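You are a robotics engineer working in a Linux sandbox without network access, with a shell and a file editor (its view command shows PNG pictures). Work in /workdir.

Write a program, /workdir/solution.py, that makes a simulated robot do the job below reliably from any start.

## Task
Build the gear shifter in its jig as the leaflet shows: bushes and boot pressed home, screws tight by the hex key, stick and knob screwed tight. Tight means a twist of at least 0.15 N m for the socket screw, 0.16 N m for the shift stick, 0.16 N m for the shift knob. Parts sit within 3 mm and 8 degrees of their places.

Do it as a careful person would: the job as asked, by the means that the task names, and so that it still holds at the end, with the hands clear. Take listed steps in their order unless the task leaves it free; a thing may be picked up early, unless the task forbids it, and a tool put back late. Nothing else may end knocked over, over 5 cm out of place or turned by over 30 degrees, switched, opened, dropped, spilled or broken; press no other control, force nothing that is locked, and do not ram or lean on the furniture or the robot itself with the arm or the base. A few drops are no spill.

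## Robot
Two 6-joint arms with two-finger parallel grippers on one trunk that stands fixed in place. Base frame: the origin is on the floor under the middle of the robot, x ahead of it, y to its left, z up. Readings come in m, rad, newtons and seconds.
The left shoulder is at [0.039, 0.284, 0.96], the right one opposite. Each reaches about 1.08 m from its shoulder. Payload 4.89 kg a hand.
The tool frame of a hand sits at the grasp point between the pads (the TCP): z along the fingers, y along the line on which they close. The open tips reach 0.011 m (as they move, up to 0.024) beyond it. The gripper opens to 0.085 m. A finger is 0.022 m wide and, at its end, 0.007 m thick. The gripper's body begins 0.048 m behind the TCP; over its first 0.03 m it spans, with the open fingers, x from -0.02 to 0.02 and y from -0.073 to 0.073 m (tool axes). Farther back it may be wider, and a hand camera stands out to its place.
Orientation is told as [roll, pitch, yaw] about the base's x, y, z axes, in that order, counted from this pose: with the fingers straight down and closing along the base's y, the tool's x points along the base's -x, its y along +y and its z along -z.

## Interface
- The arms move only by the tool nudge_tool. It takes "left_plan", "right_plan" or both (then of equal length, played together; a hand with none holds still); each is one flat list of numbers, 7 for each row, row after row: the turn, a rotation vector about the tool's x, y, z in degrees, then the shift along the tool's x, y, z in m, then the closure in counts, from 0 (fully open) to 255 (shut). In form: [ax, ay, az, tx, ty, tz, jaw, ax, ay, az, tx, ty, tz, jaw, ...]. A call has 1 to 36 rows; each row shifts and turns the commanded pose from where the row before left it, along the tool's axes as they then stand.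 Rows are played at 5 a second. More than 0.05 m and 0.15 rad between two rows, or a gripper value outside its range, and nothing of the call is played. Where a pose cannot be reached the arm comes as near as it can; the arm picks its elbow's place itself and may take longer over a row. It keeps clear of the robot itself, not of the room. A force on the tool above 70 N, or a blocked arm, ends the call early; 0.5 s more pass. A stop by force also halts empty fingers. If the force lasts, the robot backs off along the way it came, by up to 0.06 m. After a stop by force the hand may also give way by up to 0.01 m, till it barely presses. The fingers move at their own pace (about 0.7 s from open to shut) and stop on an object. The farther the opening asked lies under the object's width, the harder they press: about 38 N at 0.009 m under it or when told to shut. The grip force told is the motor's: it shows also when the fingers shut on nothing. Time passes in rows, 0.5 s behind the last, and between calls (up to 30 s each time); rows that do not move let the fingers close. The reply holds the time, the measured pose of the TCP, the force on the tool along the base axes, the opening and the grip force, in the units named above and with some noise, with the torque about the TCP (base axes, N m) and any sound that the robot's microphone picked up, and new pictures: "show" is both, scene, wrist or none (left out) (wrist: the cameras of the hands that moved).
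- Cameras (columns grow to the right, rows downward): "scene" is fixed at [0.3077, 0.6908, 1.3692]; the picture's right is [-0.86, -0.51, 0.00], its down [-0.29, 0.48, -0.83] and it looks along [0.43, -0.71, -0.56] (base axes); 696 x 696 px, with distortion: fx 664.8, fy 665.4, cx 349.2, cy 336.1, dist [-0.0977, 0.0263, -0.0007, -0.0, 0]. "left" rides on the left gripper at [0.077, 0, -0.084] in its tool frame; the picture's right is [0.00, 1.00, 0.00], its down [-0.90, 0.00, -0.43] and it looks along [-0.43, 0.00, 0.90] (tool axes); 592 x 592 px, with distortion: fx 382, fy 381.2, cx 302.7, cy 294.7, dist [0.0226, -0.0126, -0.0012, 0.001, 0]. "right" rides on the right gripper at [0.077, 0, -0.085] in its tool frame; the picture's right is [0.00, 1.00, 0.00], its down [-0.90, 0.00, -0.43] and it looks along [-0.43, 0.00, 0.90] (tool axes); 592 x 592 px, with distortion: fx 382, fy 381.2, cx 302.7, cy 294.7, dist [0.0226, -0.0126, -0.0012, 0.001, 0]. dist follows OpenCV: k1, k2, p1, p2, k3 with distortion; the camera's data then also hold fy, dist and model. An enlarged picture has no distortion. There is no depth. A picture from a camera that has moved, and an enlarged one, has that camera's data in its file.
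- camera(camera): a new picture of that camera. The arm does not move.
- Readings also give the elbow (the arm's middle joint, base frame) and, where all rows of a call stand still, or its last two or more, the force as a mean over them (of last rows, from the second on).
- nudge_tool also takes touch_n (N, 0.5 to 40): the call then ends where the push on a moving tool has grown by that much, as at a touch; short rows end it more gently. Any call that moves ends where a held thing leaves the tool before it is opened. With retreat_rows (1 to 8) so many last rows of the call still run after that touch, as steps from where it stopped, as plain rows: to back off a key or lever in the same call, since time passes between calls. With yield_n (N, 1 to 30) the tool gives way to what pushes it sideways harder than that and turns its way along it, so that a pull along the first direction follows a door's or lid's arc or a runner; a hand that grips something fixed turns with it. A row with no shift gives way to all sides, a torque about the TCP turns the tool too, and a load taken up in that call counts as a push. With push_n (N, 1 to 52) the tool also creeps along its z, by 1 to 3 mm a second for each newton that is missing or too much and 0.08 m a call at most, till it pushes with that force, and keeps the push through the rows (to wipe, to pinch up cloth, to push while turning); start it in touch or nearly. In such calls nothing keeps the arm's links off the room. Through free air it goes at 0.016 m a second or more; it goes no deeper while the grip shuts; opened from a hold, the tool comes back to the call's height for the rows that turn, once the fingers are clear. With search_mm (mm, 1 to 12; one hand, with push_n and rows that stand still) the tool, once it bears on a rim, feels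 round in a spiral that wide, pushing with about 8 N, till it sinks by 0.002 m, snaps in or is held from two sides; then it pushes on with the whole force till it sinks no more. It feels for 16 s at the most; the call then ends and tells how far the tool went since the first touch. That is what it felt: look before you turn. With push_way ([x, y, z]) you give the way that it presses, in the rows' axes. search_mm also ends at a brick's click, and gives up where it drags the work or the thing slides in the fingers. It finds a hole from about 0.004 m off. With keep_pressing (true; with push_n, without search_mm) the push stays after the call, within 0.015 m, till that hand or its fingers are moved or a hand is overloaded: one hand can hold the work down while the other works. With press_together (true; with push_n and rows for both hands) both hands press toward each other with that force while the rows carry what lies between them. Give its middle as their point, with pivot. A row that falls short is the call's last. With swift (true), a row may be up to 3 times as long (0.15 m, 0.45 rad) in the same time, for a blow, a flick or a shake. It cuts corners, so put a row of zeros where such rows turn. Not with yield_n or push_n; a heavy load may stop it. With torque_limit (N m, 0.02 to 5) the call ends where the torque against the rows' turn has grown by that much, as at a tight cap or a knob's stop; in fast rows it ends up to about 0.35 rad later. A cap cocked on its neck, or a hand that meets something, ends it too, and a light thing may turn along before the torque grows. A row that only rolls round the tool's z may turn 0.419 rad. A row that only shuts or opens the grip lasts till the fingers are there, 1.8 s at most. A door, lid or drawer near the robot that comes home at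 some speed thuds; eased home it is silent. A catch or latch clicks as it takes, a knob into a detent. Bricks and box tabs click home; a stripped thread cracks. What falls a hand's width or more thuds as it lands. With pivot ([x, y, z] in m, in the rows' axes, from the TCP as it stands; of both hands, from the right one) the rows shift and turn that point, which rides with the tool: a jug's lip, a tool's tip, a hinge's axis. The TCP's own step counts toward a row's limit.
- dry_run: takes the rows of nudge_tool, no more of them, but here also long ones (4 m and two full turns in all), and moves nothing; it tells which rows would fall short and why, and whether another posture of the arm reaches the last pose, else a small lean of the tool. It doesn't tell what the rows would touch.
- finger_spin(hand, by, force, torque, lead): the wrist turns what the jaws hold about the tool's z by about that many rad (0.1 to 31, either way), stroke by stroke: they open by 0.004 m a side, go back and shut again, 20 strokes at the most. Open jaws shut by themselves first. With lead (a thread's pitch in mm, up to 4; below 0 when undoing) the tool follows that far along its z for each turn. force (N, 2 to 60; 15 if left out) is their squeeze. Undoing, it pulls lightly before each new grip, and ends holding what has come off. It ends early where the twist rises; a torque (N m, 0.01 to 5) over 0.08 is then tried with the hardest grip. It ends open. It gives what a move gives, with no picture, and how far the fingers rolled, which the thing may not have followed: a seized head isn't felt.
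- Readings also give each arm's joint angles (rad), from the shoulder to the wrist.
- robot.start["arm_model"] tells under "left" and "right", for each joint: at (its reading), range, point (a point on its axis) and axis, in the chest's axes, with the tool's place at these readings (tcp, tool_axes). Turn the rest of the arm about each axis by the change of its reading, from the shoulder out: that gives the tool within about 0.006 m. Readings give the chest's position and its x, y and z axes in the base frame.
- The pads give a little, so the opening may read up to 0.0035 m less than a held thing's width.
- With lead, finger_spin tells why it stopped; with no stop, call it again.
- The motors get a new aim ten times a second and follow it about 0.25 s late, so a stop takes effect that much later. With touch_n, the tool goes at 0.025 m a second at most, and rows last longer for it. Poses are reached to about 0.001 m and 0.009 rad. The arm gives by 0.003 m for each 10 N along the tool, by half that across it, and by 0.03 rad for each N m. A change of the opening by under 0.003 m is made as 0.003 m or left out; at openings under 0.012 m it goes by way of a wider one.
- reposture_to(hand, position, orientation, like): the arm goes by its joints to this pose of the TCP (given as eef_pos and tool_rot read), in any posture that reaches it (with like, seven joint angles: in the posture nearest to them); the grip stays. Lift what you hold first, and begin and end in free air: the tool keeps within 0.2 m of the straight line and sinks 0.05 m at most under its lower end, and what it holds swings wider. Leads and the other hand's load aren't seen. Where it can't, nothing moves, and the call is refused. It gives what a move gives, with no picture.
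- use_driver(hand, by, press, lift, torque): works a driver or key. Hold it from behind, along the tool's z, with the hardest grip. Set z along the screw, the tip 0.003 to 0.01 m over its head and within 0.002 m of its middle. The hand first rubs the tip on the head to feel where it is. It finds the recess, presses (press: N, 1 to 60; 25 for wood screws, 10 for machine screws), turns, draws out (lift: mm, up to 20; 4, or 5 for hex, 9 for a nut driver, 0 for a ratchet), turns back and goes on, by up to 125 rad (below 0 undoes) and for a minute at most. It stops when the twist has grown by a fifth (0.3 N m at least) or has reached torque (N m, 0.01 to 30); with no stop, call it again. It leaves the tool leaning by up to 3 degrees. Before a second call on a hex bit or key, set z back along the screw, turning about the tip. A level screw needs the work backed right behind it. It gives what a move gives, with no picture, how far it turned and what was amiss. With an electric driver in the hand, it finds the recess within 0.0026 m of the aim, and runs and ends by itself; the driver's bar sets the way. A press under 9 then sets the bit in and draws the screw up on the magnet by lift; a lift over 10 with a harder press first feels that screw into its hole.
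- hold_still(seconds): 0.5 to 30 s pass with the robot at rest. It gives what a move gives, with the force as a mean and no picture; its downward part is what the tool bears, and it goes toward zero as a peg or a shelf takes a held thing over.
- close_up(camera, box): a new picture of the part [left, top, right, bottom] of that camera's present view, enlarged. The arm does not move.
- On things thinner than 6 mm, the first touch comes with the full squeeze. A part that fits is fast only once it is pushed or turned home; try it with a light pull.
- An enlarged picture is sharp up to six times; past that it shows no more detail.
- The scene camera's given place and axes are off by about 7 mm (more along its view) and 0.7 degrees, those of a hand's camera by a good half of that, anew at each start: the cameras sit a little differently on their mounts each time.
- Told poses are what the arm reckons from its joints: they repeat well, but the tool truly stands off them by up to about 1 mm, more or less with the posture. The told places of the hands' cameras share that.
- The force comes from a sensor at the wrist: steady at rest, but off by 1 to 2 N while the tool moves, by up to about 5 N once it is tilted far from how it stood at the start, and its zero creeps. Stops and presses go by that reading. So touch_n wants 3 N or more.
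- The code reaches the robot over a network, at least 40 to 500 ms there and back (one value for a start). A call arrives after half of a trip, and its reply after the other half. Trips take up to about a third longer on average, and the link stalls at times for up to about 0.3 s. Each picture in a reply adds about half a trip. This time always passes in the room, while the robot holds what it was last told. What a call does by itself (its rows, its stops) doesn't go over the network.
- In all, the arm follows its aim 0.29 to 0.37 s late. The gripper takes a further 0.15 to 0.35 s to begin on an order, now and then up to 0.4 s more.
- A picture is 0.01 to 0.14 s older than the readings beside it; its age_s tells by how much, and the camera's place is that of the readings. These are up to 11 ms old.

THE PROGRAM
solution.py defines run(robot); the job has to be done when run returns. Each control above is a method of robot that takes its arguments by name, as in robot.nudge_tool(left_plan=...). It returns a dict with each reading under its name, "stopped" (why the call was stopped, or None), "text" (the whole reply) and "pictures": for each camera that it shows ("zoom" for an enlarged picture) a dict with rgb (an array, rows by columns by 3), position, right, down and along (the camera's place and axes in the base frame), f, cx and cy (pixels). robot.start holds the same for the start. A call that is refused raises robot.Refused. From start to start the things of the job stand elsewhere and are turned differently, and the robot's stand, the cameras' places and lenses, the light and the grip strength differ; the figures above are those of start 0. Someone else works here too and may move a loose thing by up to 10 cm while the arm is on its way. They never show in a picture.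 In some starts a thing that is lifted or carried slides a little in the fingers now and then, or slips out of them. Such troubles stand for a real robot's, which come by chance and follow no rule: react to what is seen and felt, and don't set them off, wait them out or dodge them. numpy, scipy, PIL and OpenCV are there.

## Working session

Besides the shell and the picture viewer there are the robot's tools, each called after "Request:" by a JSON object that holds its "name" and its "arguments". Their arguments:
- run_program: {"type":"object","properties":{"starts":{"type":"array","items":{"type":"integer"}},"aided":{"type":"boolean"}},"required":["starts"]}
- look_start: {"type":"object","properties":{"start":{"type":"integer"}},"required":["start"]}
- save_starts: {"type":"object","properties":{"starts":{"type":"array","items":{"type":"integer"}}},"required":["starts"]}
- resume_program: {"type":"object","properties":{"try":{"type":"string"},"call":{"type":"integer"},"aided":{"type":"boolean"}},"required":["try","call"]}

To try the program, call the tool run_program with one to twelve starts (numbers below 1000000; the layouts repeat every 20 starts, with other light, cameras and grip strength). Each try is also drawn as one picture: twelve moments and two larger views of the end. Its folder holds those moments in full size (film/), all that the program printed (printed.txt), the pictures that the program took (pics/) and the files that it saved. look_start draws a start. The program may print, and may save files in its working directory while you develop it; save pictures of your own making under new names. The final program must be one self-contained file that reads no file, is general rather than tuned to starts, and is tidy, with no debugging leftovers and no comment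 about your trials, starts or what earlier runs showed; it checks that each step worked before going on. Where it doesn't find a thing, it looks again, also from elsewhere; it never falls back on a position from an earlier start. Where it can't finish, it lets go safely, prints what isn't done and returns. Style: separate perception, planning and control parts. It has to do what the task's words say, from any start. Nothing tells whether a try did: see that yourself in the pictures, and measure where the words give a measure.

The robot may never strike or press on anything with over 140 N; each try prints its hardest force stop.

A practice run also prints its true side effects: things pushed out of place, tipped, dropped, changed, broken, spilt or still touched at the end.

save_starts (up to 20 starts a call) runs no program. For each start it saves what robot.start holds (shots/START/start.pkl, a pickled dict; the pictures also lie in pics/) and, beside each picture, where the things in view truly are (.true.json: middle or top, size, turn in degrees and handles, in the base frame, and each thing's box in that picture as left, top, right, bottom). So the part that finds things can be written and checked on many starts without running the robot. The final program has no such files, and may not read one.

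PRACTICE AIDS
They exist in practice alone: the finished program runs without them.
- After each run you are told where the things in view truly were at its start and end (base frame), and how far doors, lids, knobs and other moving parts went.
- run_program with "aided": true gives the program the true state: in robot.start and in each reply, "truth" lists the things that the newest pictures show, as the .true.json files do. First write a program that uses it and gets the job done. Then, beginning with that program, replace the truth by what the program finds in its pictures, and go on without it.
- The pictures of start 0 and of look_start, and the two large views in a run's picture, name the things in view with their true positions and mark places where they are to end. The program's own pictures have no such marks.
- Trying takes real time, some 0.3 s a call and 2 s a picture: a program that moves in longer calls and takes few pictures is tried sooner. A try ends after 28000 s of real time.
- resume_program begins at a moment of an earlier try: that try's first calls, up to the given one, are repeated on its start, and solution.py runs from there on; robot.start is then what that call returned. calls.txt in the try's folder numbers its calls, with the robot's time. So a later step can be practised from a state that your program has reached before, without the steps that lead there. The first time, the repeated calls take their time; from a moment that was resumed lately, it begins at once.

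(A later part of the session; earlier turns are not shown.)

```bash
cd /workdir && cat src/10_geometry.py src/20_shapes.py
```

```text
"""Builds the gear shifter in its jig, step by step as the leaflet shows.

The file has five parts: geometry, the shapes of the things, perception, planning, control,
and at the end the job that ties them together. Lengths are in m, except in the tables of
shapes, which are in mm. A pose is a 4 x 4 matrix; a thing's origin is the middle of its foot.
"""
import functools
import itertools
from typing import NamedTuple

import cv2
import numpy as np
from scipy.optimize import least_squares
from scipy.spatial import ConvexHull
from scipy.spatial.transform import Rotation

cv2.setNumThreads(1)

# ======================================================================================
# Geometry
# ======================================================================================

MM = 0.001
DEG = np.pi / 180
UP = np.array([0.0, 0.0, 1.0])
FINGERS_DOWN = np.diag([-1.0, 1.0, -1.0])


class Trouble(Exception):
    """A step that could not be done."""


def make_pose(place=(0, 0, 0), axes=None):
    pose = np.eye(4)
    pose[:3, 3] = place
    if axes is not None:
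        pose[:3, :3] = axes
    return pose


def turn(vector):
    return Rotation.from_rotvec(vector).as_matrix()


def turn_vector(axes):
    return Rotation.from_matrix(axes).as_rotvec()


def upright(place, yaw=0.0):
    c, s = np.cos(yaw), np.sin(yaw)
    return make_pose(place, [[c, -s, 0], [s, c, 0], [0, 0, 1]])


def inverse(pose):
    return make_pose(-pose[:3, :3].T @ pose[:3, 3], pose[:3, :3].T)


def apply(pose, points):
    return np.asarray(points) @ pose[:3, :3].T + pose[:3, 3]


def shifted(pose, shift):
    return make_pose(pose[:3, 3] + shift, pose[:3, :3])


def turned_about(pose, point, vector):
    axes = turn(vector)
    return make_pose(point + axes @ (pose[:3, 3] - point), axes @ pose[:3, :3])


def unit(vector):
    return vector / np.maximum(np.linalg.norm(vector, axis=-1, keepdims=True), 1e-12)


def wrap(angle, period=2 * np.pi):
    return (angle + period / 2) % period - period / 2


def yaw_of(pose):
    return np.arctan2(pose[1, 0], pose[0, 0])


def tilt_of(pose):
    return np.arccos(np.clip(pose[2, 2], -1, 1))


def tool_pose(place, angles):
    """The pose for a TCP place and the robot's roll, pitch and yaw."""
    return make_pose(place, Rotation.from_euler("xyz", angles).as_matrix() @ FINGERS_DOWN)


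def tool_angles(pose):
    return Rotation.from_matrix(pose[:3, :3] @ FINGERS_DOWN).as_euler("xyz")


# ======================================================================================
# The shapes of the things
# ======================================================================================


class Solid:
    """A convex piece of a thing: it hides what lies behind it and stands in the hand's way."""

    def __init__(self, corners):
        self.corners = np.asarray(corners, float) * MM
        self.planes = np.unique(ConvexHull(self.corners).equations.round(7), axis=0)
        self.middle = (self.corners.min(0) + self.corners.max(0)) / 2
        self.radius = np.linalg.norm(self.corners - self.middle, axis=1).max()

    def hides(self, points, eye, growth):
        sight = eye - points
        along = np.clip(((self.middle - points) * sight).sum(1) / (sight * sight).sum(1), 0, 1)
        near = np.linalg.norm(points + along[:, None] * sight - self.middle, axis=1) < self.radius + growth
        if near.any():
            gap = growth - points[near] @ self.planes[:, :3].T - self.planes[:, 3]
            rate = sight[near] @ self.planes[:, :3].T
            crossing = gap / np.where(np.abs(rate) < 1e-12, 1e-12, rate)
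            enters = np.where(rate <= -1e-12, crossing, 0).max(1)
            leaves = np.where(rate > -1e-12, crossing, 1).min(1)
            near[near] = enters < leaves
        return near


def ring_points(radius, z, count, x=0.0, y=0.0):
    angle = (np.arange(count) + 0.5) * 2 * np.pi / count
    return np.stack([x + radius * np.cos(angle), y + radius * np.sin(angle), np.full(count, float(z))], 1)


def box_corners(xs, ys, zs):
    return np.array([(x, y, z) for x in xs for y in ys for z in zs], float)


class Shape:
    """The edges that a camera sees of a thing, and the solids that it fills. Built in mm."""

    SPACING = 1.6

    def __init__(self, paint, period=0):
        """period: the turn in degrees after which it looks the same again; 0 for a round thing."""
        self.paint, self.period = paint, period * DEG
        self.solids, self.cones, self.pebbles = [], [], []
        self.edges = np.zeros((0, 7))

    def add_edges(self, points, tangents, sunk):
        """Each row: a point, its edge's direction, and how deep it lies in a hole."""
        rows = np.column_stack([points * MM, tangents, np.full(len(points), sunk * MM)])
        self.edges = np.vstack([self.edges, rows])
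        return self

    def circle(self, radius, z, x=0.0, y=0.0, sunk=0.0):
        count = int(np.clip(2 * np.pi * radius / self.SPACING, 14, 44))
        return self.add_edges(ring_points(radius, z, count, x, y), np.cross(UP, ring_points(1, 0, count)), sunk)

    def line(self, start, end, sunk=0.0):
        start, way = np.array(start, float), np.subtract(end, start)
        count = int(np.clip(np.linalg.norm(way) / self.SPACING, 6, 20))
        share = (np.arange(count)[:, None] + 0.5) / count
        return self.add_edges(start + share * way, np.tile(unit(way), (count, 1)), sunk)

    def rectangle(self, half_x, half_y, z, corner, x=0.0, y=0.0, sunk=0.0):
        for side in (-1, 1):
            self.line((x - half_x + corner, y + side * half_y, z), (x + half_x - corner, y + side * half_y, z), sunk)
            self.line((x + side * half_x, y - half_y + corner, z), (x + side * half_x, y + half_y - corner, z), sunk)
        return self

    def hexagon(self, flats, z, sunk=0.0):
        corners = ring_points(flats / np.sqrt(3), z, 6)
        for start, end in zip(corners, np.roll(corners, 1, axis=0)):
            self.line(start, end, sunk)
        return self

    def hex_bar(self, flats, length):
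        corners = ring_points(flats / np.sqrt(3), 0, 6)
        self.solids.append(Solid(np.vstack([corners, corners + length * UP])))
        for corner in corners:
            self.line(corner + UP, corner + 25 * UP).line(corner + 25 * UP, corner + length * UP)
        return self.hexagon(flats, 0)

    def hole(self, radius, z, x=0.0, y=0.0, chamfer=1.0):
        self.circle(radius + chamfer, z, x, y)
        return self.circle(radius, z - chamfer, x, y, sunk=chamfer) if chamfer else self

    def slab(self, half_x, half_y, low, high, corner, x=0.0, y=0.0, chamfer=0.0, foot=True):
        arcs = ring_points(corner, 0, 12)
        plan = arcs + np.sign(arcs) * [half_x - corner, half_y - corner, 0] + [x, y, 0]
        self.solids.append(Solid(np.vstack([plan + low * UP, plan + high * UP])))
        self.rectangle(half_x, half_y, high - chamfer, corner, x, y)
        if chamfer:
            self.rectangle(half_x - chamfer, half_y - chamfer, high, corner, x, y)
        return self.rectangle(half_x, half_y, low, corner, x, y) if foot else self

    def lathe(self, *profile, foot=True):
        """A round body from its outline of (radius, height), going up."""
        for radius, z in profile[0 if foot else 1:]:
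            self.circle(radius, z)
        for (r0, z0), (r1, z1) in zip(profile, profile[1:]):
            if z1 - z0 > 2:
                self.cones.append(np.array([r0, z0, r1, z1]) * MM)
            if z1 > z0:
                self.solids.append(Solid(np.vstack([ring_points(r0, z0, 16), ring_points(r1, z1, 16)])))
        return self

    def pebble(self, radius, z, core=(0, 0, 0)):
        """A ball, or with a core a box with rounded edges."""
        self.pebbles.append((radius * MM, z * MM * UP, np.array(core) * MM))
        skin = np.vstack([ring_points(np.cos(a), np.sin(a), 12) for a in np.linspace(-1.3, 1.3, 6)])
        self.solids.append(Solid(skin * radius + np.sign(skin) * core + z * UP))
        return self

    def six_holes(self, z, screw_radius):
        for x, y in PIN_PLACES:
            self.hole(4.2, z, x, y)
        for x, y in SCREW_PLACES:
            self.hole(screw_radius, z, x, y)
        return self

    def corners(self):
        return np.vstack([solid.corners for solid in self.solids])

    def middle(self):
        return (self.corners.min(0) + self.corners.max(0)) / 2

    def height(self):
        return self.corners[:, 2].max()

    def spread(self):
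        return np.linalg.norm((self.corners - self.middle)[:, :2], axis=1).max()

    def holds(self, points, growth):
        """Whether any of the points lies in it, when it is grown by so much."""
        return any((points @ solid.planes[:, :3].T + solid.planes[:, 3]).max(1).min() < growth for solid in self.solids)

    def resting(self, axes):
        """The pose with these axes in which it touches a plane, with its middle over the origin."""
        foot = -axes @ self.middle
        foot[2] = -(self.corners @ axes.T)[:, 2].min()
        return make_pose(foot, axes)

    def rests(self):
        """The ways in which it can rest on a plane; the first is upright."""
        poses = [self.resting(np.eye(3))]
        for way in np.eye(3)[:2 if self.period else 1]:
            tries = [self.resting(turn(way * angle * DEG)) for angle in range(0, 184, 2)]
            level = np.array([apply(pose, self.middle)[2] for pose in tries])
            poses += [tries[i] for i in range(20, 91) if level[i] <= level[max(i - 8, 0):i + 9].min()]
        return poses

    def outline(self, eye):
        """The fixed edges and the silhouettes as they are from the eye, in the thing's axes."""
        rows = [self.edges]
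        for r0, z0, r1, z1 in self.cones:
            cosine = (r0 + (eye[2] - z0) * (r1 - r0) / (z1 - z0)) / max(np.hypot(eye[0], eye[1]), 1e-9)
            share = np.linspace(0.1, 0.9, int(np.clip((z1 - z0) / (self.SPACING * MM), 3, 20)))[:, None]
            for side in (-1, 1) if abs(cosine) < 1 else ():
                angle = np.arctan2(eye[1], eye[0]) + side * np.arccos(cosine)
                out = np.array([np.cos(angle), np.sin(angle), 0])
                way = out * (r1 - r0) + UP * (z1 - z0)
                rows.append(np.hstack([out * r0 + UP * z0 + share * way, 0 * share + unit(way), 0 * share]))
        for radius, middle, core in self.pebbles:
            sight = unit(eye - middle)
            across = unit(np.cross(sight, [1, 0.01, 0.02]))
            out = ring_points(1, 0, 40)[:, :2] @ [across, np.cross(sight, across)]
            centres = middle + np.sign(out) * core
            sights = eye - centres
            sine = radius / np.linalg.norm(sights, axis=1, keepdims=True)
            sights = unit(sights)
            out = unit(out - sights * (out * sights).sum(1, keepdims=True))
            rim = centres + radius * (out * np.sqrt(1 - sine ** 2) + sights * sine)
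            rows.append(np.hstack([rim, np.cross(out, sights), 0 * sine]))
            share = np.linspace(0.05, 0.95, 20)[:, None]
            for start, way in zip(rim, np.roll(rim, -1, axis=0) - rim):
                if np.linalg.norm(way) > 20 * MM:
                    rows.append(np.hstack([start + share * way, 0 * share + unit(way), 0 * share]))
        return np.vstack(rows)


PIN_PLACES = ((-32, 0), (32, 0))
SCREW_PLACES = ((-32, -17), (32, 17), (-32, 17), (32, -17))
BUSH_PLACES = ((-66, 0), (66, 0))
BENCH_HEIGHT = 0.74
JIG_HEIGHT = 41.5 * MM    # from the bench to the top of the base, which is the jig's origin
KEY_HANDLE_HEIGHT = 132 * MM

# What stands in the holder, and where its foot is in the holder's axes.
HOLDER_STOCK = (
    ("pin", (-137.5, 4, -30)), ("pin", (-102.5, 4, -30)), ("bush", (-127.5, -48, -11)), ("bush", (-77.5, -48, -11)),
    ("screw", (-52.5, 0, -30)), ("screw", (-17.5, 0, -30)), ("screw", (17.5, 0, -30)), ("screw", (52.5, 0, -30)),
    ("ring", (12.5, -48, 8)), ("stick", (-72.5, 60, 0)), ("knob", (-12.5, 58, 0)), ("key", (45.5, 60, -30)),
)
HOLDER_BORES = {"pin": 4.3, "screw": 4.3, "key": 3.9}


def jig_shape():
    shape = Shape("steel blue", 180).slab(122, 66, -42, -34, 8, foot=False)
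    shape.solids += [Solid(box_corners((-55, 55), (-50, 50), (-34, -26))),
                     Solid(box_corners((-96, 96), (-22, 22), (-34, -26)))]
    shape.slab(85, 40, -34, -22, 14, chamfer=1, foot=False).slab(42, 28, -22, 0, 7, chamfer=0.8, foot=False)
    shape.six_holes(0, 4.1).hole(18.2, 0).rectangle(6.35, 3.85, -5, 0.5, sunk=5)
    for x, y in BUSH_PLACES:
        shape.hole(9.1, -22, x, y)
    for x, y, z in box_corners((-110, 110), (-54, 54), (-28.5,)):
        shape.circle(2, z, x, y)
    return shape


def lever_shape():
    return tang_shape().pebble(13, 30).lathe((7, 41), (7, 88.2), (6.3, 89), (4.8, 89), (4.8, 99.2), (3, 101), foot=False)


def tang_shape():
    shape = Shape("metal", 180).slab(6, 3.5, 0, 19, 0.3)
    for x, y, _ in box_corners((-6, 6), (-3.5, 3.5), (0,)):
        shape.line((x, y, 1), (x, y, 18))
    return shape


def holder_shape():
    shape = Shape("wood", 360).slab(120, 82, -34, 0, 8, x=-42.5, y=6).rectangle(6.5, 4, 0, 0.5, x=-130.5, y=60)
    for kind, (x, y, _) in HOLDER_STOCK:
        if kind in HOLDER_BORES:
            shape.circle(HOLDER_BORES[kind], 0, x, y)
    return shape


def leaflet_shape():
    """A sheet that slants back from its foot, which is its y axis."""
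    shape = Shape("white", 360)
    shape.solids.append(Solid([(x, y, z) for y in (-212, 212) for x, z in ((-4, 0), (146, 262), (170, 0))]))
    return shape


SHAPES = {
    "jig": jig_shape(),
    "holder": holder_shape(),
    "pin": Shape("metal").lathe((3, 0), (4, 1.3), (4, 44.7), (3, 46)),
    "bush": Shape("yellow").lathe((8, 0), (9, 1.5), (9, 11), (13, 11), (13, 20.2), (12.2, 21)).hole(4, 21, chamfer=0),
    "cup": Shape("white").lathe((18, 0), (18, 15)).hole(13.85, 15, chamfer=0),
    "lever": lever_shape(),
    "tang": tang_shape(),
    "cap": Shape("blue").lathe((18, 0), (18, 14.2), (17.2, 15)).hole(7.5, 15, chamfer=0),
    "ring": Shape("brass").lathe((17, 0), (17, 5.3), (16.3, 6)).hole(7.5, 6, chamfer=0.7),
    "collar": Shape("red", 180).slab(42, 28, 0, 31, 7, chamfer=0.8).six_holes(31, 4.4).hole(18.5, 31),
    "plate": Shape("metal", 180).slab(42, 28, 0, 8, 7, chamfer=0.8).six_holes(8, 4.4)
                                .lathe((15, 8), (15, 12.8), (13.8, 14)).hole(10, 14, chamfer=0),
    "screw": Shape("black").lathe((3, 0), (3.9, 1), (3.9, 45), (6.5, 45), (6.5, 52.4), (5.9, 53)),
    "boot": Shape("black").lathe((21, 0), (21, 9), (17, 12.5), (18.5, 15), (12.5, 17.5), (14.5, 21), (10.5, 25))
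                          .hole(7.6, 25, chamfer=0),
    "stick": Shape("black").lathe((13, 0), (13, 20), (9, 28), (9, 72), (4.8, 72), (4.8, 83), (4, 84)),
    "knob": Shape("white").pebble(24, 22),
    "key": Shape("orange", 180).hex_bar(6, 121).pebble(7, 132, core=(35, 2, 4)),
    "bore": Shape("black").lathe((3.9, 0), (3.9, 30)),
    "leaflet": leaflet_shape(),
    "wall": Shape("white").slab(100, 700, 0, 220, 1, x=100),
    "clutter": Shape("white").slab(350, 650, 0, 103, 1),
}

LOOSE_KINDS = ("collar", "cap", "cup", "boot", "plate", "lever")


class Thing:
    """A thing at a pose. What stands in it or on it (its riders) moves with it."""

    def __init__(self, kind, pose):
        self.kind, self.shape = kind, SHAPES[kind]
        self.local, self.carrier, self.riders = pose, None, []

    @property
    def pose(self):
        return self.local if self.carrier is None else self.carrier.pose @ self.local

    @pose.setter
    def pose(self, pose):
        self.local = pose if self.carrier is None else inverse(self.carrier.pose) @ pose

    @property
    def middle(self):
        return apply(self.pose, self.shape.middle)

    @property
    def top(self):
        return apply(self.pose, self.shape.height * UP)

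    def ride_on(self, carrier):
        pose = self.pose
        if self.carrier is not None:
            self.carrier.riders.remove(self)
        self.carrier = carrier
        if carrier is not None:
            carrier.riders.append(self)
        self.pose = pose

    def family(self):
        return [self] + self.riders


def stocked_holder(pose):
    holder = Thing("holder", pose)
    for kind, place in HOLDER_STOCK:
        Thing(kind, pose @ upright(np.array(place) * MM)).ride_on(holder)
    return holder


# The gripper, in its tool frame.
CAMERA_MOUNT = make_pose((0.077, 0, -0.0843), turn([0, -25.45 * DEG, 0]) @ turn([0, 0, 90 * DEG]))
FULL_OPENING = 85.1 * MM
PAD_HALF_WIDTH = 11 * MM


def fingertip(opening):
    """How far the fingertips reach beyond the TCP; they swing forward as they close."""
    return np.sqrt(57.5 ** 2 - (opening / MM / 2 - 5.6) ** 2) * MM - 33 * MM


@functools.lru_cache(maxsize=64)
def gripper_blocks(opening_mm):
    """The gripper as blocks of eight corners each, in mm; the first four are the fingers."""
    inner, tip = opening_mm / 2, fingertip(opening_mm * MM) / MM

    def prism(half_x, *plan):
        return np.array([(x, y, z) for x in (-half_x, half_x) for y, z in plan], float)

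    elbow = -72 - opening_mm / 4
    fingers = [prism(11, (inner, tip - 38), (inner, tip), (inner + 7.5, tip - 38), (inner + 7.5, tip)),
               prism(11, (inner + 7, tip - 40), (inner + 7, tip - 7), (inner + 14.5, tip - 40), (inner + 14.5, tip - 7))]
    links = [prism(14, (inner + 2, tip - 56), (inner + 2, tip - 38), (inner + 33, tip - 62), (inner + 33, tip - 47)),
             prism(13, (52, elbow - 6), (inner + 18, tip - 52), (72, elbow - 4), (inner + 33, tip - 50)),
             prism(20, (7, -86), (inner + 2, tip - 44), (20, -90), (inner + 18, tip - 50))]
    body = [prism(17, (-42, -90), (-20, -49), (42, -90), (20, -49)),
            box_corners((-36, 36), (-36, 36), (-200, -96)), box_corners((-58, 58), (-58, 58), (-290, -195)),
            box_corners((-56, -30), (-18, 18), (-128, -82)), box_corners((62, 100), (-16, 16), (-122, -82))]
    return [block * (1, side, 1) for block in fingers + links for side in (-1, 1)] + body


@functools.lru_cache(maxsize=64)
def gripper_solids(opening_mm):
    """The parts of the gripper that its own camera may have in view."""
    return [Solid(block) for block in gripper_blocks(opening_mm)[:11]]


@functools.lru_cache(maxsize=64)
def gripper_skin(opening_mm):
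    """Points all over the gripper, the closer together the nearer they are to the tips."""
    points = []
    for number, block in enumerate(gripper_blocks(opening_mm)):
        spacing = 5 if number < 4 else 10 if block[:, 2].max() > -90 else 30
        grid = block.reshape(2, 2, 2, 3)
        skin = np.ones((1, 1, 1), bool)
        for axis in range(3):
            count = int(np.linalg.norm(np.diff(grid, axis=axis), axis=-1).max() / spacing) + 2
            share = np.linspace(0, 1, count).reshape([-1 if a == axis else 1 for a in range(4)])
            grid = np.take(grid, [0], axis) * (1 - share) + np.take(grid, [1], axis) * share
            skin = skin & (share[..., 0] > 0) & (share[..., 0] < 1)
        points.append(grid[~skin])
    return np.vstack(points) * MM
```

```bash
cd /workdir && cat src/30_perception.py
```

```text
# ======================================================================================
# Perception
# ======================================================================================


SHAPE_ERROR = 0.12 * MM
WORK_AREA = ((0.55, -0.54), (1.2, 0.6))

# A paint against the bench's grey: log(red / green), log(blue / green), log(green); then how far each may be off.
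PAINTS = {
    "white": ((0, 0, 0.42), (0.15, 0.15, 0.2)), "black": ((0, 0, -1.5), (0.25, 0.25, 0.45)),
    "metal": ((0, 0, 0), (0.15, 0.15, 0.7)), "red": ((1.1, -0.08, -1), (0.35, 0.3, 0.6)),
    "blue": ((-0.65, 0.75, -0.5), (0.35, 0.2, 0.5)), "steel blue": ((-0.5, 0.33, -0.55), (0.22, 0.16, 0.5)),
    "yellow": ((0.07, -1.6, 0.3), (0.15, 0.5, 0.4)), "brass": ((0.14, -0.8, -0.05), (0.13, 0.25, 0.5)),
    "wood": ((0.43, -0.68, -0.25), (0.14, 0.25, 0.5)), "orange": ((0.72, -1.3, -0.1), (0.2, 0.5, 0.5)),
}


class View:
    """A picture without distortion, and the pose of its camera."""

    def __init__(self, picture, correction=np.eye(4), hand=None, opening=FULL_OPENING):
        left, _, right = np.linalg.svd(np.column_stack([picture[key] for key in ("right", "down", "along")]))
        self.told = make_pose(picture["position"], left @ right)
        self.correction, self.hand, self.opening = correction, hand, opening
        self.f, self.centre = float(picture["f"]), np.array([picture["cx"], picture["cy"]], float)
        self.rgb = np.ascontiguousarray(picture["rgb"], np.uint8)
        if picture.get("dist") is not None:
            lens = np.array([[self.f, 0, self.centre[0]], [0, self.f, self.centre[1]], [0, 0, 1]])
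            real = lens.copy()
            real[1, 1] = picture.get("fy", self.f)
            maps = cv2.initUndistortRectifyMap(real, np.array(picture["dist"], float), None, lens,
                                               self.rgb.shape[1::-1], cv2.CV_32FC1)
            self.rgb = cv2.remap(self.rgb, *maps, cv2.INTER_CUBIC, borderMode=cv2.BORDER_REPLICATE)
        self.size = np.array(self.rgb.shape[1::-1])
        self.fields = {}

    @property
    def camera(self):
        return self.told @ self.correction

    @property
    def tool(self):
        return self.told @ inverse(CAMERA_MOUNT)

    def project(self, points, camera=None):
        local = apply(inverse(self.camera if camera is None else camera), points)
        return self.centre + self.f * local[..., :2] / np.maximum(local[..., 2:], 1e-3)

    def rays(self, pixels):
        flat = (np.asarray(pixels, float) - self.centre) / self.f
        return np.concatenate([flat, np.ones_like(flat[..., :1])], -1) @ self.camera[:3, :3].T

    def on_plane(self, pixels, z):
        rays, eye = self.rays(pixels), self.camera[:3, 3]
        return eye + rays * (z - eye[2]) / np.minimum(rays[..., 2:], -1e-3)

    def pixel_size(self, point):
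        return apply(inverse(self.camera), point)[..., 2] / self.f

    def shows(self, pixels, border=3):
        return ((pixels >= border) & (pixels < self.size - border)).all(-1)

    def tones(self):
        """The picture with its dark parts opened up, scaled so that its grain is about 1."""
        tones = cv2.GaussianBlur(np.sqrt(self.rgb.astype(np.float32) + 8), (0, 0), 0.8)
        grain = np.median(np.linalg.norm(tones[::3, 1::3] - tones[::3, :-1:3], axis=2))
        return tones / np.float32(np.clip(grain, 0.03, 0.2))

    def edge_field(self, shrink):
        """Where there are edges and which way they run, as complex numbers of doubled angle."""
        if shrink not in self.fields:
            tones = cv2.resize(self.tones, None, fx=1 / shrink, fy=1 / shrink, interpolation=cv2.INTER_AREA)
            slope = (cv2.Sobel(tones, -1, 1, 0) + 1j * cv2.Sobel(tones, -1, 0, 1)) / 8
            field = (slope * slope).sum(2)
            field /= np.abs(field) + 9 * shrink
            self.fields[shrink] = (cv2.GaussianBlur(field.real, (0, 0), 0.7)
                                   + 1j * cv2.GaussianBlur(field.imag, (0, 0), 0.7)).astype(np.complex64)
        return self.fields[shrink]

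    def cover(self, pose, solids, mask=None):
        """A mask of the pixels that these solids cover."""
        mask = np.zeros(self.rgb.shape[:2], np.uint8) if mask is None else mask
        for solid in solids:
            pixels = np.clip(self.project(apply(pose, solid.corners)), -4000, 4000)
            cv2.fillConvexPoly(mask, cv2.convexHull(pixels.round().astype(np.int32)), 1)
        return mask

    def fingers(self):
        return gripper_solids(round(self.opening / MM)) if self.hand else []

    def on_bench(self):
        """A mask of the pixels that show the work area and not the fingers."""
        spots = self.on_plane(np.stack(np.meshgrid(*map(np.arange, self.size)), -1), BENCH_HEIGHT)[..., :2]
        fingers = widened(self.cover(self.tool, self.fingers()), 9)
        return ((spots > WORK_AREA[0]) & (spots < WORK_AREA[1])).all(2) & (fingers == 0)

    def hues(self):
        """The picture in the terms of PAINTS. The bench is the commonest of its nearly grey tones."""
        tones = np.log(cv2.GaussianBlur(self.rgb.astype(np.float32), (0, 0), 0.7) + 4)
        hues = np.dstack([tones[..., 0] - tones[..., 1], tones[..., 2] - tones[..., 1], tones[..., 1]])
        greys = hues[self.on_bench & (np.abs(hues[..., :2]) < (0.3, 0.45)).all(2) & (self.rgb[..., 1] > 70)]
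        return hues - np.median(greys if len(greys) else hues.reshape(-1, 3), axis=0)

    def painted(self, paint):
        """For each pixel, how much it looks like this paint, from 0 to 1."""
        if paint not in self.fields:
            hue, leeway = np.float32(PAINTS[paint])
            self.fields[paint] = np.exp(-0.25 * (np.square(np.square((self.hues - hue) / leeway))).sum(2))
        return self.fields[paint]


def widened(mask, pixels):
    return cv2.dilate(mask, cv2.getStructuringElement(cv2.MORPH_ELLIPSE, (2 * pixels + 1,) * 2))


def visible_edges(view, things, others=()):
    """The points and directions of the edges of these things that the view should show."""
    eye, points, tangents, probes = view.camera[:3, 3], [], [], []
    for thing in things:
        rows = thing.shape.outline(apply(inverse(thing.pose), eye))
        points.append(apply(thing.pose, rows[:, :3]))
        tangents.append(rows[:, 3:6] @ thing.pose[:3, :3].T)
        probes.append(points[-1] + rows[:, 6:] * thing.pose[:3, 2])
    points, tangents, probes = np.vstack(points), np.vstack(tangents), np.vstack(probes)
    seen = np.flatnonzero(view.shows(view.project(points)))
    screens = [(thing.pose, thing.shape.solids, -0.3 * MM) for thing in things]
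    screens += [(thing.pose, thing.shape.solids, -0.3 * MM) for thing in others if thing not in things]
    for pose, solids, growth in screens + [(view.tool, view.fingers(), 1.0 * MM)]:
        local, local_eye = apply(inverse(pose), probes[seen]), apply(inverse(pose), eye)
        hidden = np.zeros(len(seen), bool)
        for solid in solids:
            hidden |= solid.hides(local, local_eye, growth)
        seen = seen[~hidden]
    return points[seen], tangents[seen]


def edge_normals(view, points, tangents):
    pixels = view.project(points)
    return pixels, unit(view.project(points + 0.1 * MM * tangents) - pixels)[:, ::-1] * (-1, 1)


def outline_scores(view, thing, reach, others, grain):
    """Slides a thing's outline over the picture. Returns a square map of the scores, and its cells' size in pixels."""
    points, tangents = visible_edges(view, thing.family(), others)
    if len(points) < 20:
        return np.zeros((1, 1)), 1
    every = len(points) // 300 + 1
    pixels, normals = edge_normals(view, points[::every], tangents[::every])
    size = view.pixel_size(thing.middle)
    shrink = int(np.clip(max(grain, reach / 30) / size, 1, 8))
    field, span = view.edge_field(shrink), int(np.clip(reach / size / shrink, 1, 60))
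    field = np.pad(field, span + 1)
    total = np.zeros((2 * span + 1, 2 * span + 1), np.complex64)
    weights = ((normals[:, 0] - 1j * normals[:, 1]) ** 2).astype(np.complex64)
    for (u, v), weight in zip(((pixels + 0.5) / shrink + 0.5).round().astype(int), weights):
        total += weight * field[v:v + 2 * span + 1, u:u + 2 * span + 1]
    return total.real / (len(pixels) + 15), shrink


def match_outline(view, thing, reach, others=(), grain=0.0):
    """The best score of a thing's outline near its place in the picture, and the shift to there in pixels."""
    scores, cell = outline_scores(view, thing, reach, others, grain)
    v, u = np.unravel_index(scores.argmax(), scores.shape)
    return scores[v, u], (np.array([u, v]) - len(scores) // 2) * cell


def search(view, thing, poses, reach, others=(), grain=0.0, level=True):
    """Tries a thing near each of the poses and leaves it at the best. Returns the score.

    With level it slides on its own height, else across the line of sight.
    """
    best_score, best_pose = -1.0, thing.pose
    for pose in poses:
        thing.pose = pose
        score, shift = match_outline(view, thing, reach, others, grain)
        if score > best_score:
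            middle = thing.middle
            if level:
                way = view.on_plane(view.project(middle) + shift, middle[2]) - middle
            else:
                way = view.camera[:3, :2] @ shift * view.pixel_size(middle)
            best_score, best_pose = score, shifted(pose, way)
    thing.pose = best_pose
    return best_score


def edges_beside(view, pixels, normals, spread):
    """The picture's edges across each model point: their offsets in pixels, and their strengths from 0 to 1."""
    steps = np.linspace(-3.5 * spread, 3.5 * spread, int(14 * max(spread, 2)) + 1)

    def tones(offset):
        where = (pixels[:, None] + normals[:, None] * (steps[:, None] + offset)).astype(np.float32)
        return cv2.remap(view.tones, where[..., 0], where[..., 1], cv2.INTER_CUBIC, borderMode=cv2.BORDER_REPLICATE)

    slope = np.linalg.norm(tones(0.5) - tones(-0.5), axis=2)
    before, here, after = slope[:, :-2], slope[:, 1:-1], slope[:, 2:]
    strengths = np.where((here >= before) & (here > after), np.tanh(here / 5) ** 2, 0)
    offsets = steps[1:-1] + (steps[1] - steps[0]) * (after - before) / np.maximum(4 * here - 2 * (after + before), 1e-6)
    best = np.argsort(-strengths, axis=1)[:, :8]
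    return np.take_along_axis(offsets, best, 1), np.take_along_axis(strengths, best, 1)


def refine(views, thing, slack, others=(), axes=np.eye(3), spreads=(4, 2.5, 1.5, 1), expected=None, pivot=None):
    """Draws a thing onto the edges in the views. Returns the share of its edges that were found.

    slack tells how far it may be from the expected pose: three shifts in mm and three turns in
    degrees, along the given axes and about its middle or a pivot in its own axes. spreads tell
    how far, in pixels, each round looks for edges.
    """
    origin = thing.pose if expected is None else expected
    pivot = thing.shape.middle if pivot is None else pivot
    now, pivot = apply(thing.pose, pivot), apply(origin, pivot)
    scale = np.repeat([MM, DEG], 3) * slack

    def placed(x):
        return shifted(turned_about(origin, pivot, axes @ (x * scale)[3:]), axes @ (x * scale)[:3])

    x = np.append(axes.T @ (now - pivot), axes.T @ turn_vector(thing.pose[:3, :3] @ origin[:3, :3].T)) / scale
    support = 0.0
    for spread in spreads:
        findings, nudges = [], [placed(x + 0.01 * step) @ inverse(thing.pose) for step in np.eye(6)]
        for view in views:
            points, tangents = visible_edges(view, thing.family(), others)
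            if len(points) >= 8:
                pixels, normals = edge_normals(view, points, tangents)
                slopes = [((view.project(apply(nudge, points)) - pixels) * normals).sum(1) / 0.01 for nudge in nudges]
                doubt = np.maximum(SHAPE_ERROR / view.pixel_size(points), 0.7) ** 2 * max(1.0, len(points) / 80)
                findings.append((*edges_beside(view, pixels, normals, spread), np.transpose(slopes), doubt))
        if not findings:
            return 0.0
        offsets, strengths, slopes, doubt = map(np.concatenate, zip(*findings))
        change = np.zeros(6)
        for _ in range(12):
            pulls = strengths * np.exp(-0.5 * ((offsets - (slopes @ change)[:, None]) / spread) ** 2)
            shares = pulls / (pulls.sum(1, keepdims=True) + 0.25) / doubt[:, None]
            change = np.linalg.solve(slopes.T @ (slopes * shares.sum(1, keepdims=True)) + np.eye(6),
                                     slopes.T @ (shares * offsets).sum(1) - x)
        x += change
        thing.pose, support = placed(x), pulls.max(1).sum() / (len(pulls) + 10)
    return support


def spun(thing, pose, angles, axis=UP):
    """The pose turned about the thing's middle by each of the angles."""
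    return [turned_about(pose, apply(pose, thing.shape.middle), axis * angle) for angle in angles]


def home_in(view, thing, reach, yaw_reach, others=()):
    """Searches a thing that rests somewhere near its pose, from coarse to fine. Returns the score."""
    pixel = view.pixel_size(thing.middle)
    radius = np.linalg.norm(apply(thing.pose, thing.shape.corners)[:, :2] - thing.middle[:2], axis=1).max()
    finest = max(pixel, 0.3 * MM)
    grain = max(finest, min(max(reach / 20, radius * yaw_reach / 30), 5 * pixel))
    turns = thing.shape.period or 20 * DEG < tilt_of(thing.pose) < 160 * DEG
    while True:
        step = 2 * grain / radius
        count = int(np.ceil(yaw_reach / step)) if turns else 0
        score = search(view, thing, spun(thing, thing.pose, np.arange(-count, count + 1) * step), reach, others, grain)
        if grain <= finest:
            return score
        grain, reach, yaw_reach = max(grain / 2.5, finest), 3 * grain, min(step * 0.75, yaw_reach)


def locate(views, thing, poses, reach, grain):
    """Tries a thing near each of the poses, in all the views at once, and leaves it at the best. Returns the score."""
    steps = np.linspace(-reach, reach, 2 * min(12, int(np.ceil(reach / grain))) + 1)
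    ways = np.stack(np.meshgrid(steps, steps, steps), -1).reshape(-1, 3)
    best_score, best_pose = -1.0, thing.pose
    for pose in poses:
        thing.pose, totals = pose, -0.03 * (ways[:, 2] / reach) ** 2
        for view in views:
            scores, cell = outline_scores(view, thing, 1.3 * reach, (), grain)
            cells = (view.project(thing.middle + ways) - view.project(thing.middle)) / cell + len(scores) // 2
            u, v = np.clip(cells.round().astype(int), 0, len(scores) - 1).T
            totals = totals + scores[v, u] / len(views)
        if totals.max() > best_score:
            best_score, best_pose = totals.max(), shifted(pose, ways[totals.argmax()])
    thing.pose = best_pose
    return best_score


def fit_fallen(views, thing, reach, coarse=False):
    """Searches a thing that may rest at any slant, about one axis after the other. Returns the score."""
    shape = thing.shape
    radius = np.linalg.norm(shape.corners - shape.middle, axis=1).max()
    grain, spans = np.clip(radius / 18, 1.2 * MM, 2.4 * MM), np.array([0 if coarse else 180, 36, 36]) * DEG
    for _ in range(2 if coarse else 3):
        step = 2 * grain / radius
        for number, span in enumerate(spans):
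            across = unit(np.cross(UP, thing.pose[:3, 2 if abs(thing.pose[2, 2]) < 0.7 else 0]))
            axis = (UP, across, np.cross(UP, across))[number]
            count = int(np.ceil(span / step)) if shape.period or abs(axis @ thing.pose[:3, 2]) < 0.95 else 0
            score = locate(views, thing, spun(thing, thing.pose, np.arange(-count, count + 1) * step, axis), reach, grain)
            reach = max(reach / 1.5, 4 * grain)
        grain, spans = grain / 1.8, np.full(3, 1.5 * step)
    return score


def calibrated(views, jig, others):
    """The correction of a camera's pose under which all its views of the jig agree. Leaves the jig there."""
    level = upright((*jig.pose[:2, 3], BENCH_HEIGHT + JIG_HEIGHT), yaw_of(jig.pose))
    seen = []
    for view in views:
        jig.pose = level
        home_in(view, jig, 20 * MM, 4 * DEG, others)
        support = refine([view], jig, (5, 5, 5, 1, 1, 1), others, spreads=(10, 6, 4, 2.5, 1.5, 1))
        if support > 0.3:
            seen.append((view, inverse(view.camera) @ jig.pose))
    if len(seen) < 3:
        raise Trouble("the jig can't be made out")
    marks = box_corners((-40, 40), (-30, 30), (-20, 0)) * MM

    def poses(x):
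        return make_pose(x[:3] * MM, turn(x[3:6] * DEG)), level @ make_pose(x[6:9] * MM, turn(x[9:] * DEG))

    def misses(x):
        correction, pose = poses(x)
        gaps = [apply(view.told @ correction @ local, marks) - apply(pose, marks) for view, local in seen]
        return np.append(np.ravel(gaps) / (0.5 * MM), x / (3, 3, 5, 0.6, 0.6, 0.6, 50, 50, 0.8, 0.1, 0.1, 10))

    correction, jig.pose = poses(least_squares(misses, np.zeros(12), loss="soft_l1").x)
    return correction


def fit_in_hand(view, thing, tool, others):
    """Finds how a thing sits in the fingers, where it may have slid or swung. Returns the share of its edges found."""
    expected, axes = thing.pose, tool[:3, :3]
    slack, spreads = (0.4, 0.25, 0.4, 0.5, 1.0, 0.5), (3, 2, 1.5, 1)
    support = refine([view], thing, slack, others, axes, spreads)
    if support < 0.65:
        as_gripped = thing.pose
        step = 1.5 * MM / max(np.linalg.norm(apply(expected, thing.shape.corners) - tool[:3, 3], axis=1).max(), 0.03)
        poses = [shifted(turned_about(expected, tool[:3, 3], axes[:, 1] * swing), -slide * UP)
                 for swing in np.arange(-6, 7) * step for slide in np.arange(0, 12, 1.5) * MM]
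        search(view, thing, poses, 0.8 * MM, others, 0.3 * MM, level=False)
        moved = refine([view], thing, slack, others, axes, spreads)
        if moved > support + 0.08:
            return moved
        thing.pose = as_gripped
    return support


def fit_key_tip(view, key, others):
    """Finds where the tip of the held key is; it swings about its handle. Returns the share of its edges found.

    The camera can't tell a swing from a slide along the shaft, so the latter has to be felt.
    """
    expected, handle = key.pose, KEY_HANDLE_HEIGHT * UP
    for widest in (1.5, 8):
        swings = np.arange(-widest, widest + 0.1, 0.25) * DEG
        poses = [turned_about(expected, apply(expected, handle), expected[:3, 1] * swing) for swing in swings]
        search(view, key, poses, 0.8 * MM, others, level=False)
        support = refine([view], key, (0.1, 0.2, 0.03, 0.3, widest, 0.5), others, expected[:3, :3], (6, 4, 2.5, 1.5, 1),
                         expected, handle)
        if support > 0.6:
            break
    return support


def fit_tang(views, lever, others):
    """Turns the lever about its own axis until its tang agrees with the views."""
    tang = Thing("tang", lever.pose)

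    def score(pose):
        lever.pose = tang.pose = pose
        return sum(match_outline(view, tang, 0.5 * MM, [lever, *others])[0] for view in views)

    lever.pose = max([lever.pose @ upright((0, 0, 0), angle) for angle in np.arange(0, 180, 4) * DEG], key=score)
    refine(views, lever, (0.3, 0.3, 0.3, 0.5, 0.5, 3), others, lever.pose[:3, :3], (2, 1.5, 1))


def fit_height(view, thing, seat, highest, others):
    """How far above its seat the view shows a thing, and how well it matches there."""
    heights, scores = np.arange(0, highest, 1 * MM), []
    for height in heights:
        thing.pose = shifted(seat, height * UP)
        scores.append(match_outline(view, thing, 0.8 * MM, others)[0] + 0.06 * (height == 0))
    thing.pose = shifted(seat, heights[np.argmax(scores)] * UP)
    return heights[np.argmax(scores)], max(scores)


def overlaps(thing, others):
    """Whether a thing would fill room that another one takes."""
    middles = apply(thing.pose, [solid.middle for solid in thing.shape.solids])
    return any(other.shape.holds(apply(inverse(other.pose), middles), -1 * MM) for other in others)


def new_thing(kind, pose):
    return stocked_holder(pose) if kind == "holder" else Thing(kind, pose)


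def unexplained(view, known):
    """A mask of the pixels of the work area that show none of the known things."""
    covered = np.zeros(view.rgb.shape[:2], np.uint8)
    for thing in known:
        view.cover(thing.pose, thing.shape.solids, covered)
    return view.on_bench & (widened(covered, 5) == 0)


def foreign(view, known, paint):
    """A mask of the pixels of the work area in which no known thing accounts for this paint."""
    free = unexplained(view, [thing for thing in known if thing.shape.paint == paint or thing.kind == "leaflet"])
    if paint == "metal":
        points, tangents = visible_edges(view, known)
        steps = np.diff(points, axis=0)
        joined = (np.linalg.norm(steps, axis=1) < 15 * MM) & (np.abs((unit(steps) * tangents[1:]).sum(1)) > 0.9)
        lines = np.stack([view.project(points[:-1] - steps / 2), view.project(points[1:] + steps / 2)], 1)[joined]
        free &= cv2.polylines(np.zeros(free.shape, np.uint8), lines.round().astype(np.int32), False, 1, 7) == 0
    return free


def seeds(view, shape, free):
    """Free pixels where the shape's paint gathers in a blob of about its size, with their strengths."""
    signal = view.painted(shape.paint) * free
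    if shape.paint == "metal":
        signal *= np.abs(view.edge_field(1))
    width = np.sort(np.ptp(shape.corners, axis=0))[1:].prod() ** 0.5 / view.pixel_size(view.on_plane(view.centre, BENCH_HEIGHT))
    shrink = max(1, int(width / 12))
    sigma = max(width / shrink / 3, 3)
    signal = cv2.resize(signal, None, fx=1 / shrink, fy=1 / shrink, interpolation=cv2.INTER_AREA)
    signal = cv2.GaussianBlur(signal, (0, 0), sigma, borderType=cv2.BORDER_CONSTANT)
    uu, uv, vv = (cv2.Sobel(signal, -1, *order) / 4 for order in ((2, 0), (1, 1), (0, 2)))
    bulge = sigma ** 2 * (-(uu + vv) / 2 - np.hypot((uu - vv) / 2, uv))
    rows, columns = np.nonzero((bulge > 0.01) & (bulge == widened(bulge, int(2 * sigma))))
    return [(bulge[v, u], (np.array([u, v]) + 0.5) * shrink) for v, u in zip(rows, columns)]


def likeness(views, masks, thing, known):
    """How well the views that have a thing in a free place agree with it, in outline and in paint."""
    scores, weights = [0.0], [0.25]
    for view, free in zip(views, masks):
        covered = view.cover(thing.pose, thing.shape.solids) > 0
        shown = covered & free
        if shown.any() and view.shows(view.project(thing.middle), 10):
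            paint = min(1.0, view.painted(thing.shape.paint)[shown].mean() / 0.3)
            scores.append(paint * match_outline(view, thing, 12 * MM, known)[0])
            weights.append((shown.sum() / covered.sum()) ** 2)
    return np.average(scores, weights=weights)


def detect(views, kind, known, fallen=False):
    """The likeliest places of a thing of this kind, as (score, thing).

    It stands upright on the bench; or, if fallen, it rests in any way and on anything.
    """
    shape, found, tried = SHAPES[kind], [], np.zeros((0, 3))
    size = np.ptp(shape.corners, axis=0).max()
    masks = [foreign(view, known, shape.paint) if fallen else unexplained(view, known) for view in views]
    ground = Relief(known if fallen else [], (0.85, 0), 0.6, 2.5 * MM)
    spots = [(strength, view, pixel) for view, free in zip(views, masks) for strength, pixel in seeds(view, shape, free)]
    for _, view, pixel in sorted(spots, key=lambda spot: -spot[0]):
        place = ground.met_by(view, pixel, 10 * MM)
        if np.count_nonzero(np.linalg.norm(tried - place, axis=1) < 0.4 * size + 10 * MM) > 1:
            continue
        tried = np.vstack([tried, place])
        for rest in shape.rests if fallen else shape.rests[:1]:
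            middle = apply(rest, shape.middle)
            thing = new_thing(kind, shifted(rest, ground.met_by(view, pixel, middle[2]) - middle))
            lying = 20 * DEG < tilt_of(rest) < 160 * DEG
            home_in(view, thing, 0.4 * size + 8 * MM, np.pi if lying else shape.period / 2, () if fallen else known)
            if fallen:
                beside = [other for other in views if other.shows(other.project(thing.middle), 10)]
                fit_fallen(beside or [view], thing, 12 * MM, coarse=True)
            if not overlaps(thing, known):
                found.append((likeness(views, masks, thing, known), thing))
        if len(tried) >= 10 or any(score > 0.62 for score, _ in found):
            break
    return sorted(found, key=lambda find: -find[0])


def detect_leaflet(views):
    """The leaflet, from the near border of the largest stretch of white paper; None if there is none."""
    borders = []
    for view in views:
        paper = ((view.hues[..., 2] > 0.14) & (np.abs(view.hues[..., :2]) < 0.2).all(2) & view.on_bench).astype(np.uint8)
        paper = cv2.morphologyEx(paper, cv2.MORPH_CLOSE, np.ones((5, 5), np.uint8))
        sharp = np.abs(view.edge_field(2)) > 0.4
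        for contour in cv2.findContours(paper, cv2.RETR_EXTERNAL, cv2.CHAIN_APPROX_NONE)[0]:
            pixels = contour[:, 0]
            spots = view.on_plane(pixels, BENCH_HEIGHT)
            if cv2.contourArea(contour) > 2500 and spots[:, 0].max() > WORK_AREA[1][0] - 0.02:
                nearer = view.project(spots - (8 * MM, 0, 0)).round().astype(int).clip(0, view.size - 1)
                faces_us = view.on_bench[nearer[:, 1], nearer[:, 0]] & (paper[nearer[:, 1], nearer[:, 0]] == 0)
                halves = np.minimum(pixels // 2, view.size // 2 - 1)
                borders.append(spots[faces_us & sharp[halves[:, 1], halves[:, 0]]])
    if not borders:
        return None
    spots, best = np.vstack(borders), (0, None, None)
    for yaw in np.arange(-40, 40, 0.5) * DEG:
        local = apply(inverse(upright((0, 0, 0), yaw)), spots)
        counts, bounds = np.histogram(local[:, 0], np.arange(0.3, 1.4, 4 * MM))
        counts = np.convolve(counts, (1, 1, 1), "same")
        if counts.max() > best[0]:
            best = counts.max(), yaw, local[np.abs(local[:, 0] - bounds[counts.argmax()] - 2 * MM) < 7 * MM]
    if best[0] < 100:
        return None
    _, yaw, foot = best
    middle = np.median(foot[:, 0]), np.percentile(foot[:, 1], (0.5, 99.5)).mean(), BENCH_HEIGHT
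    return Thing("leaflet", upright(apply(upright((0, 0, 0), yaw), middle), yaw))
```

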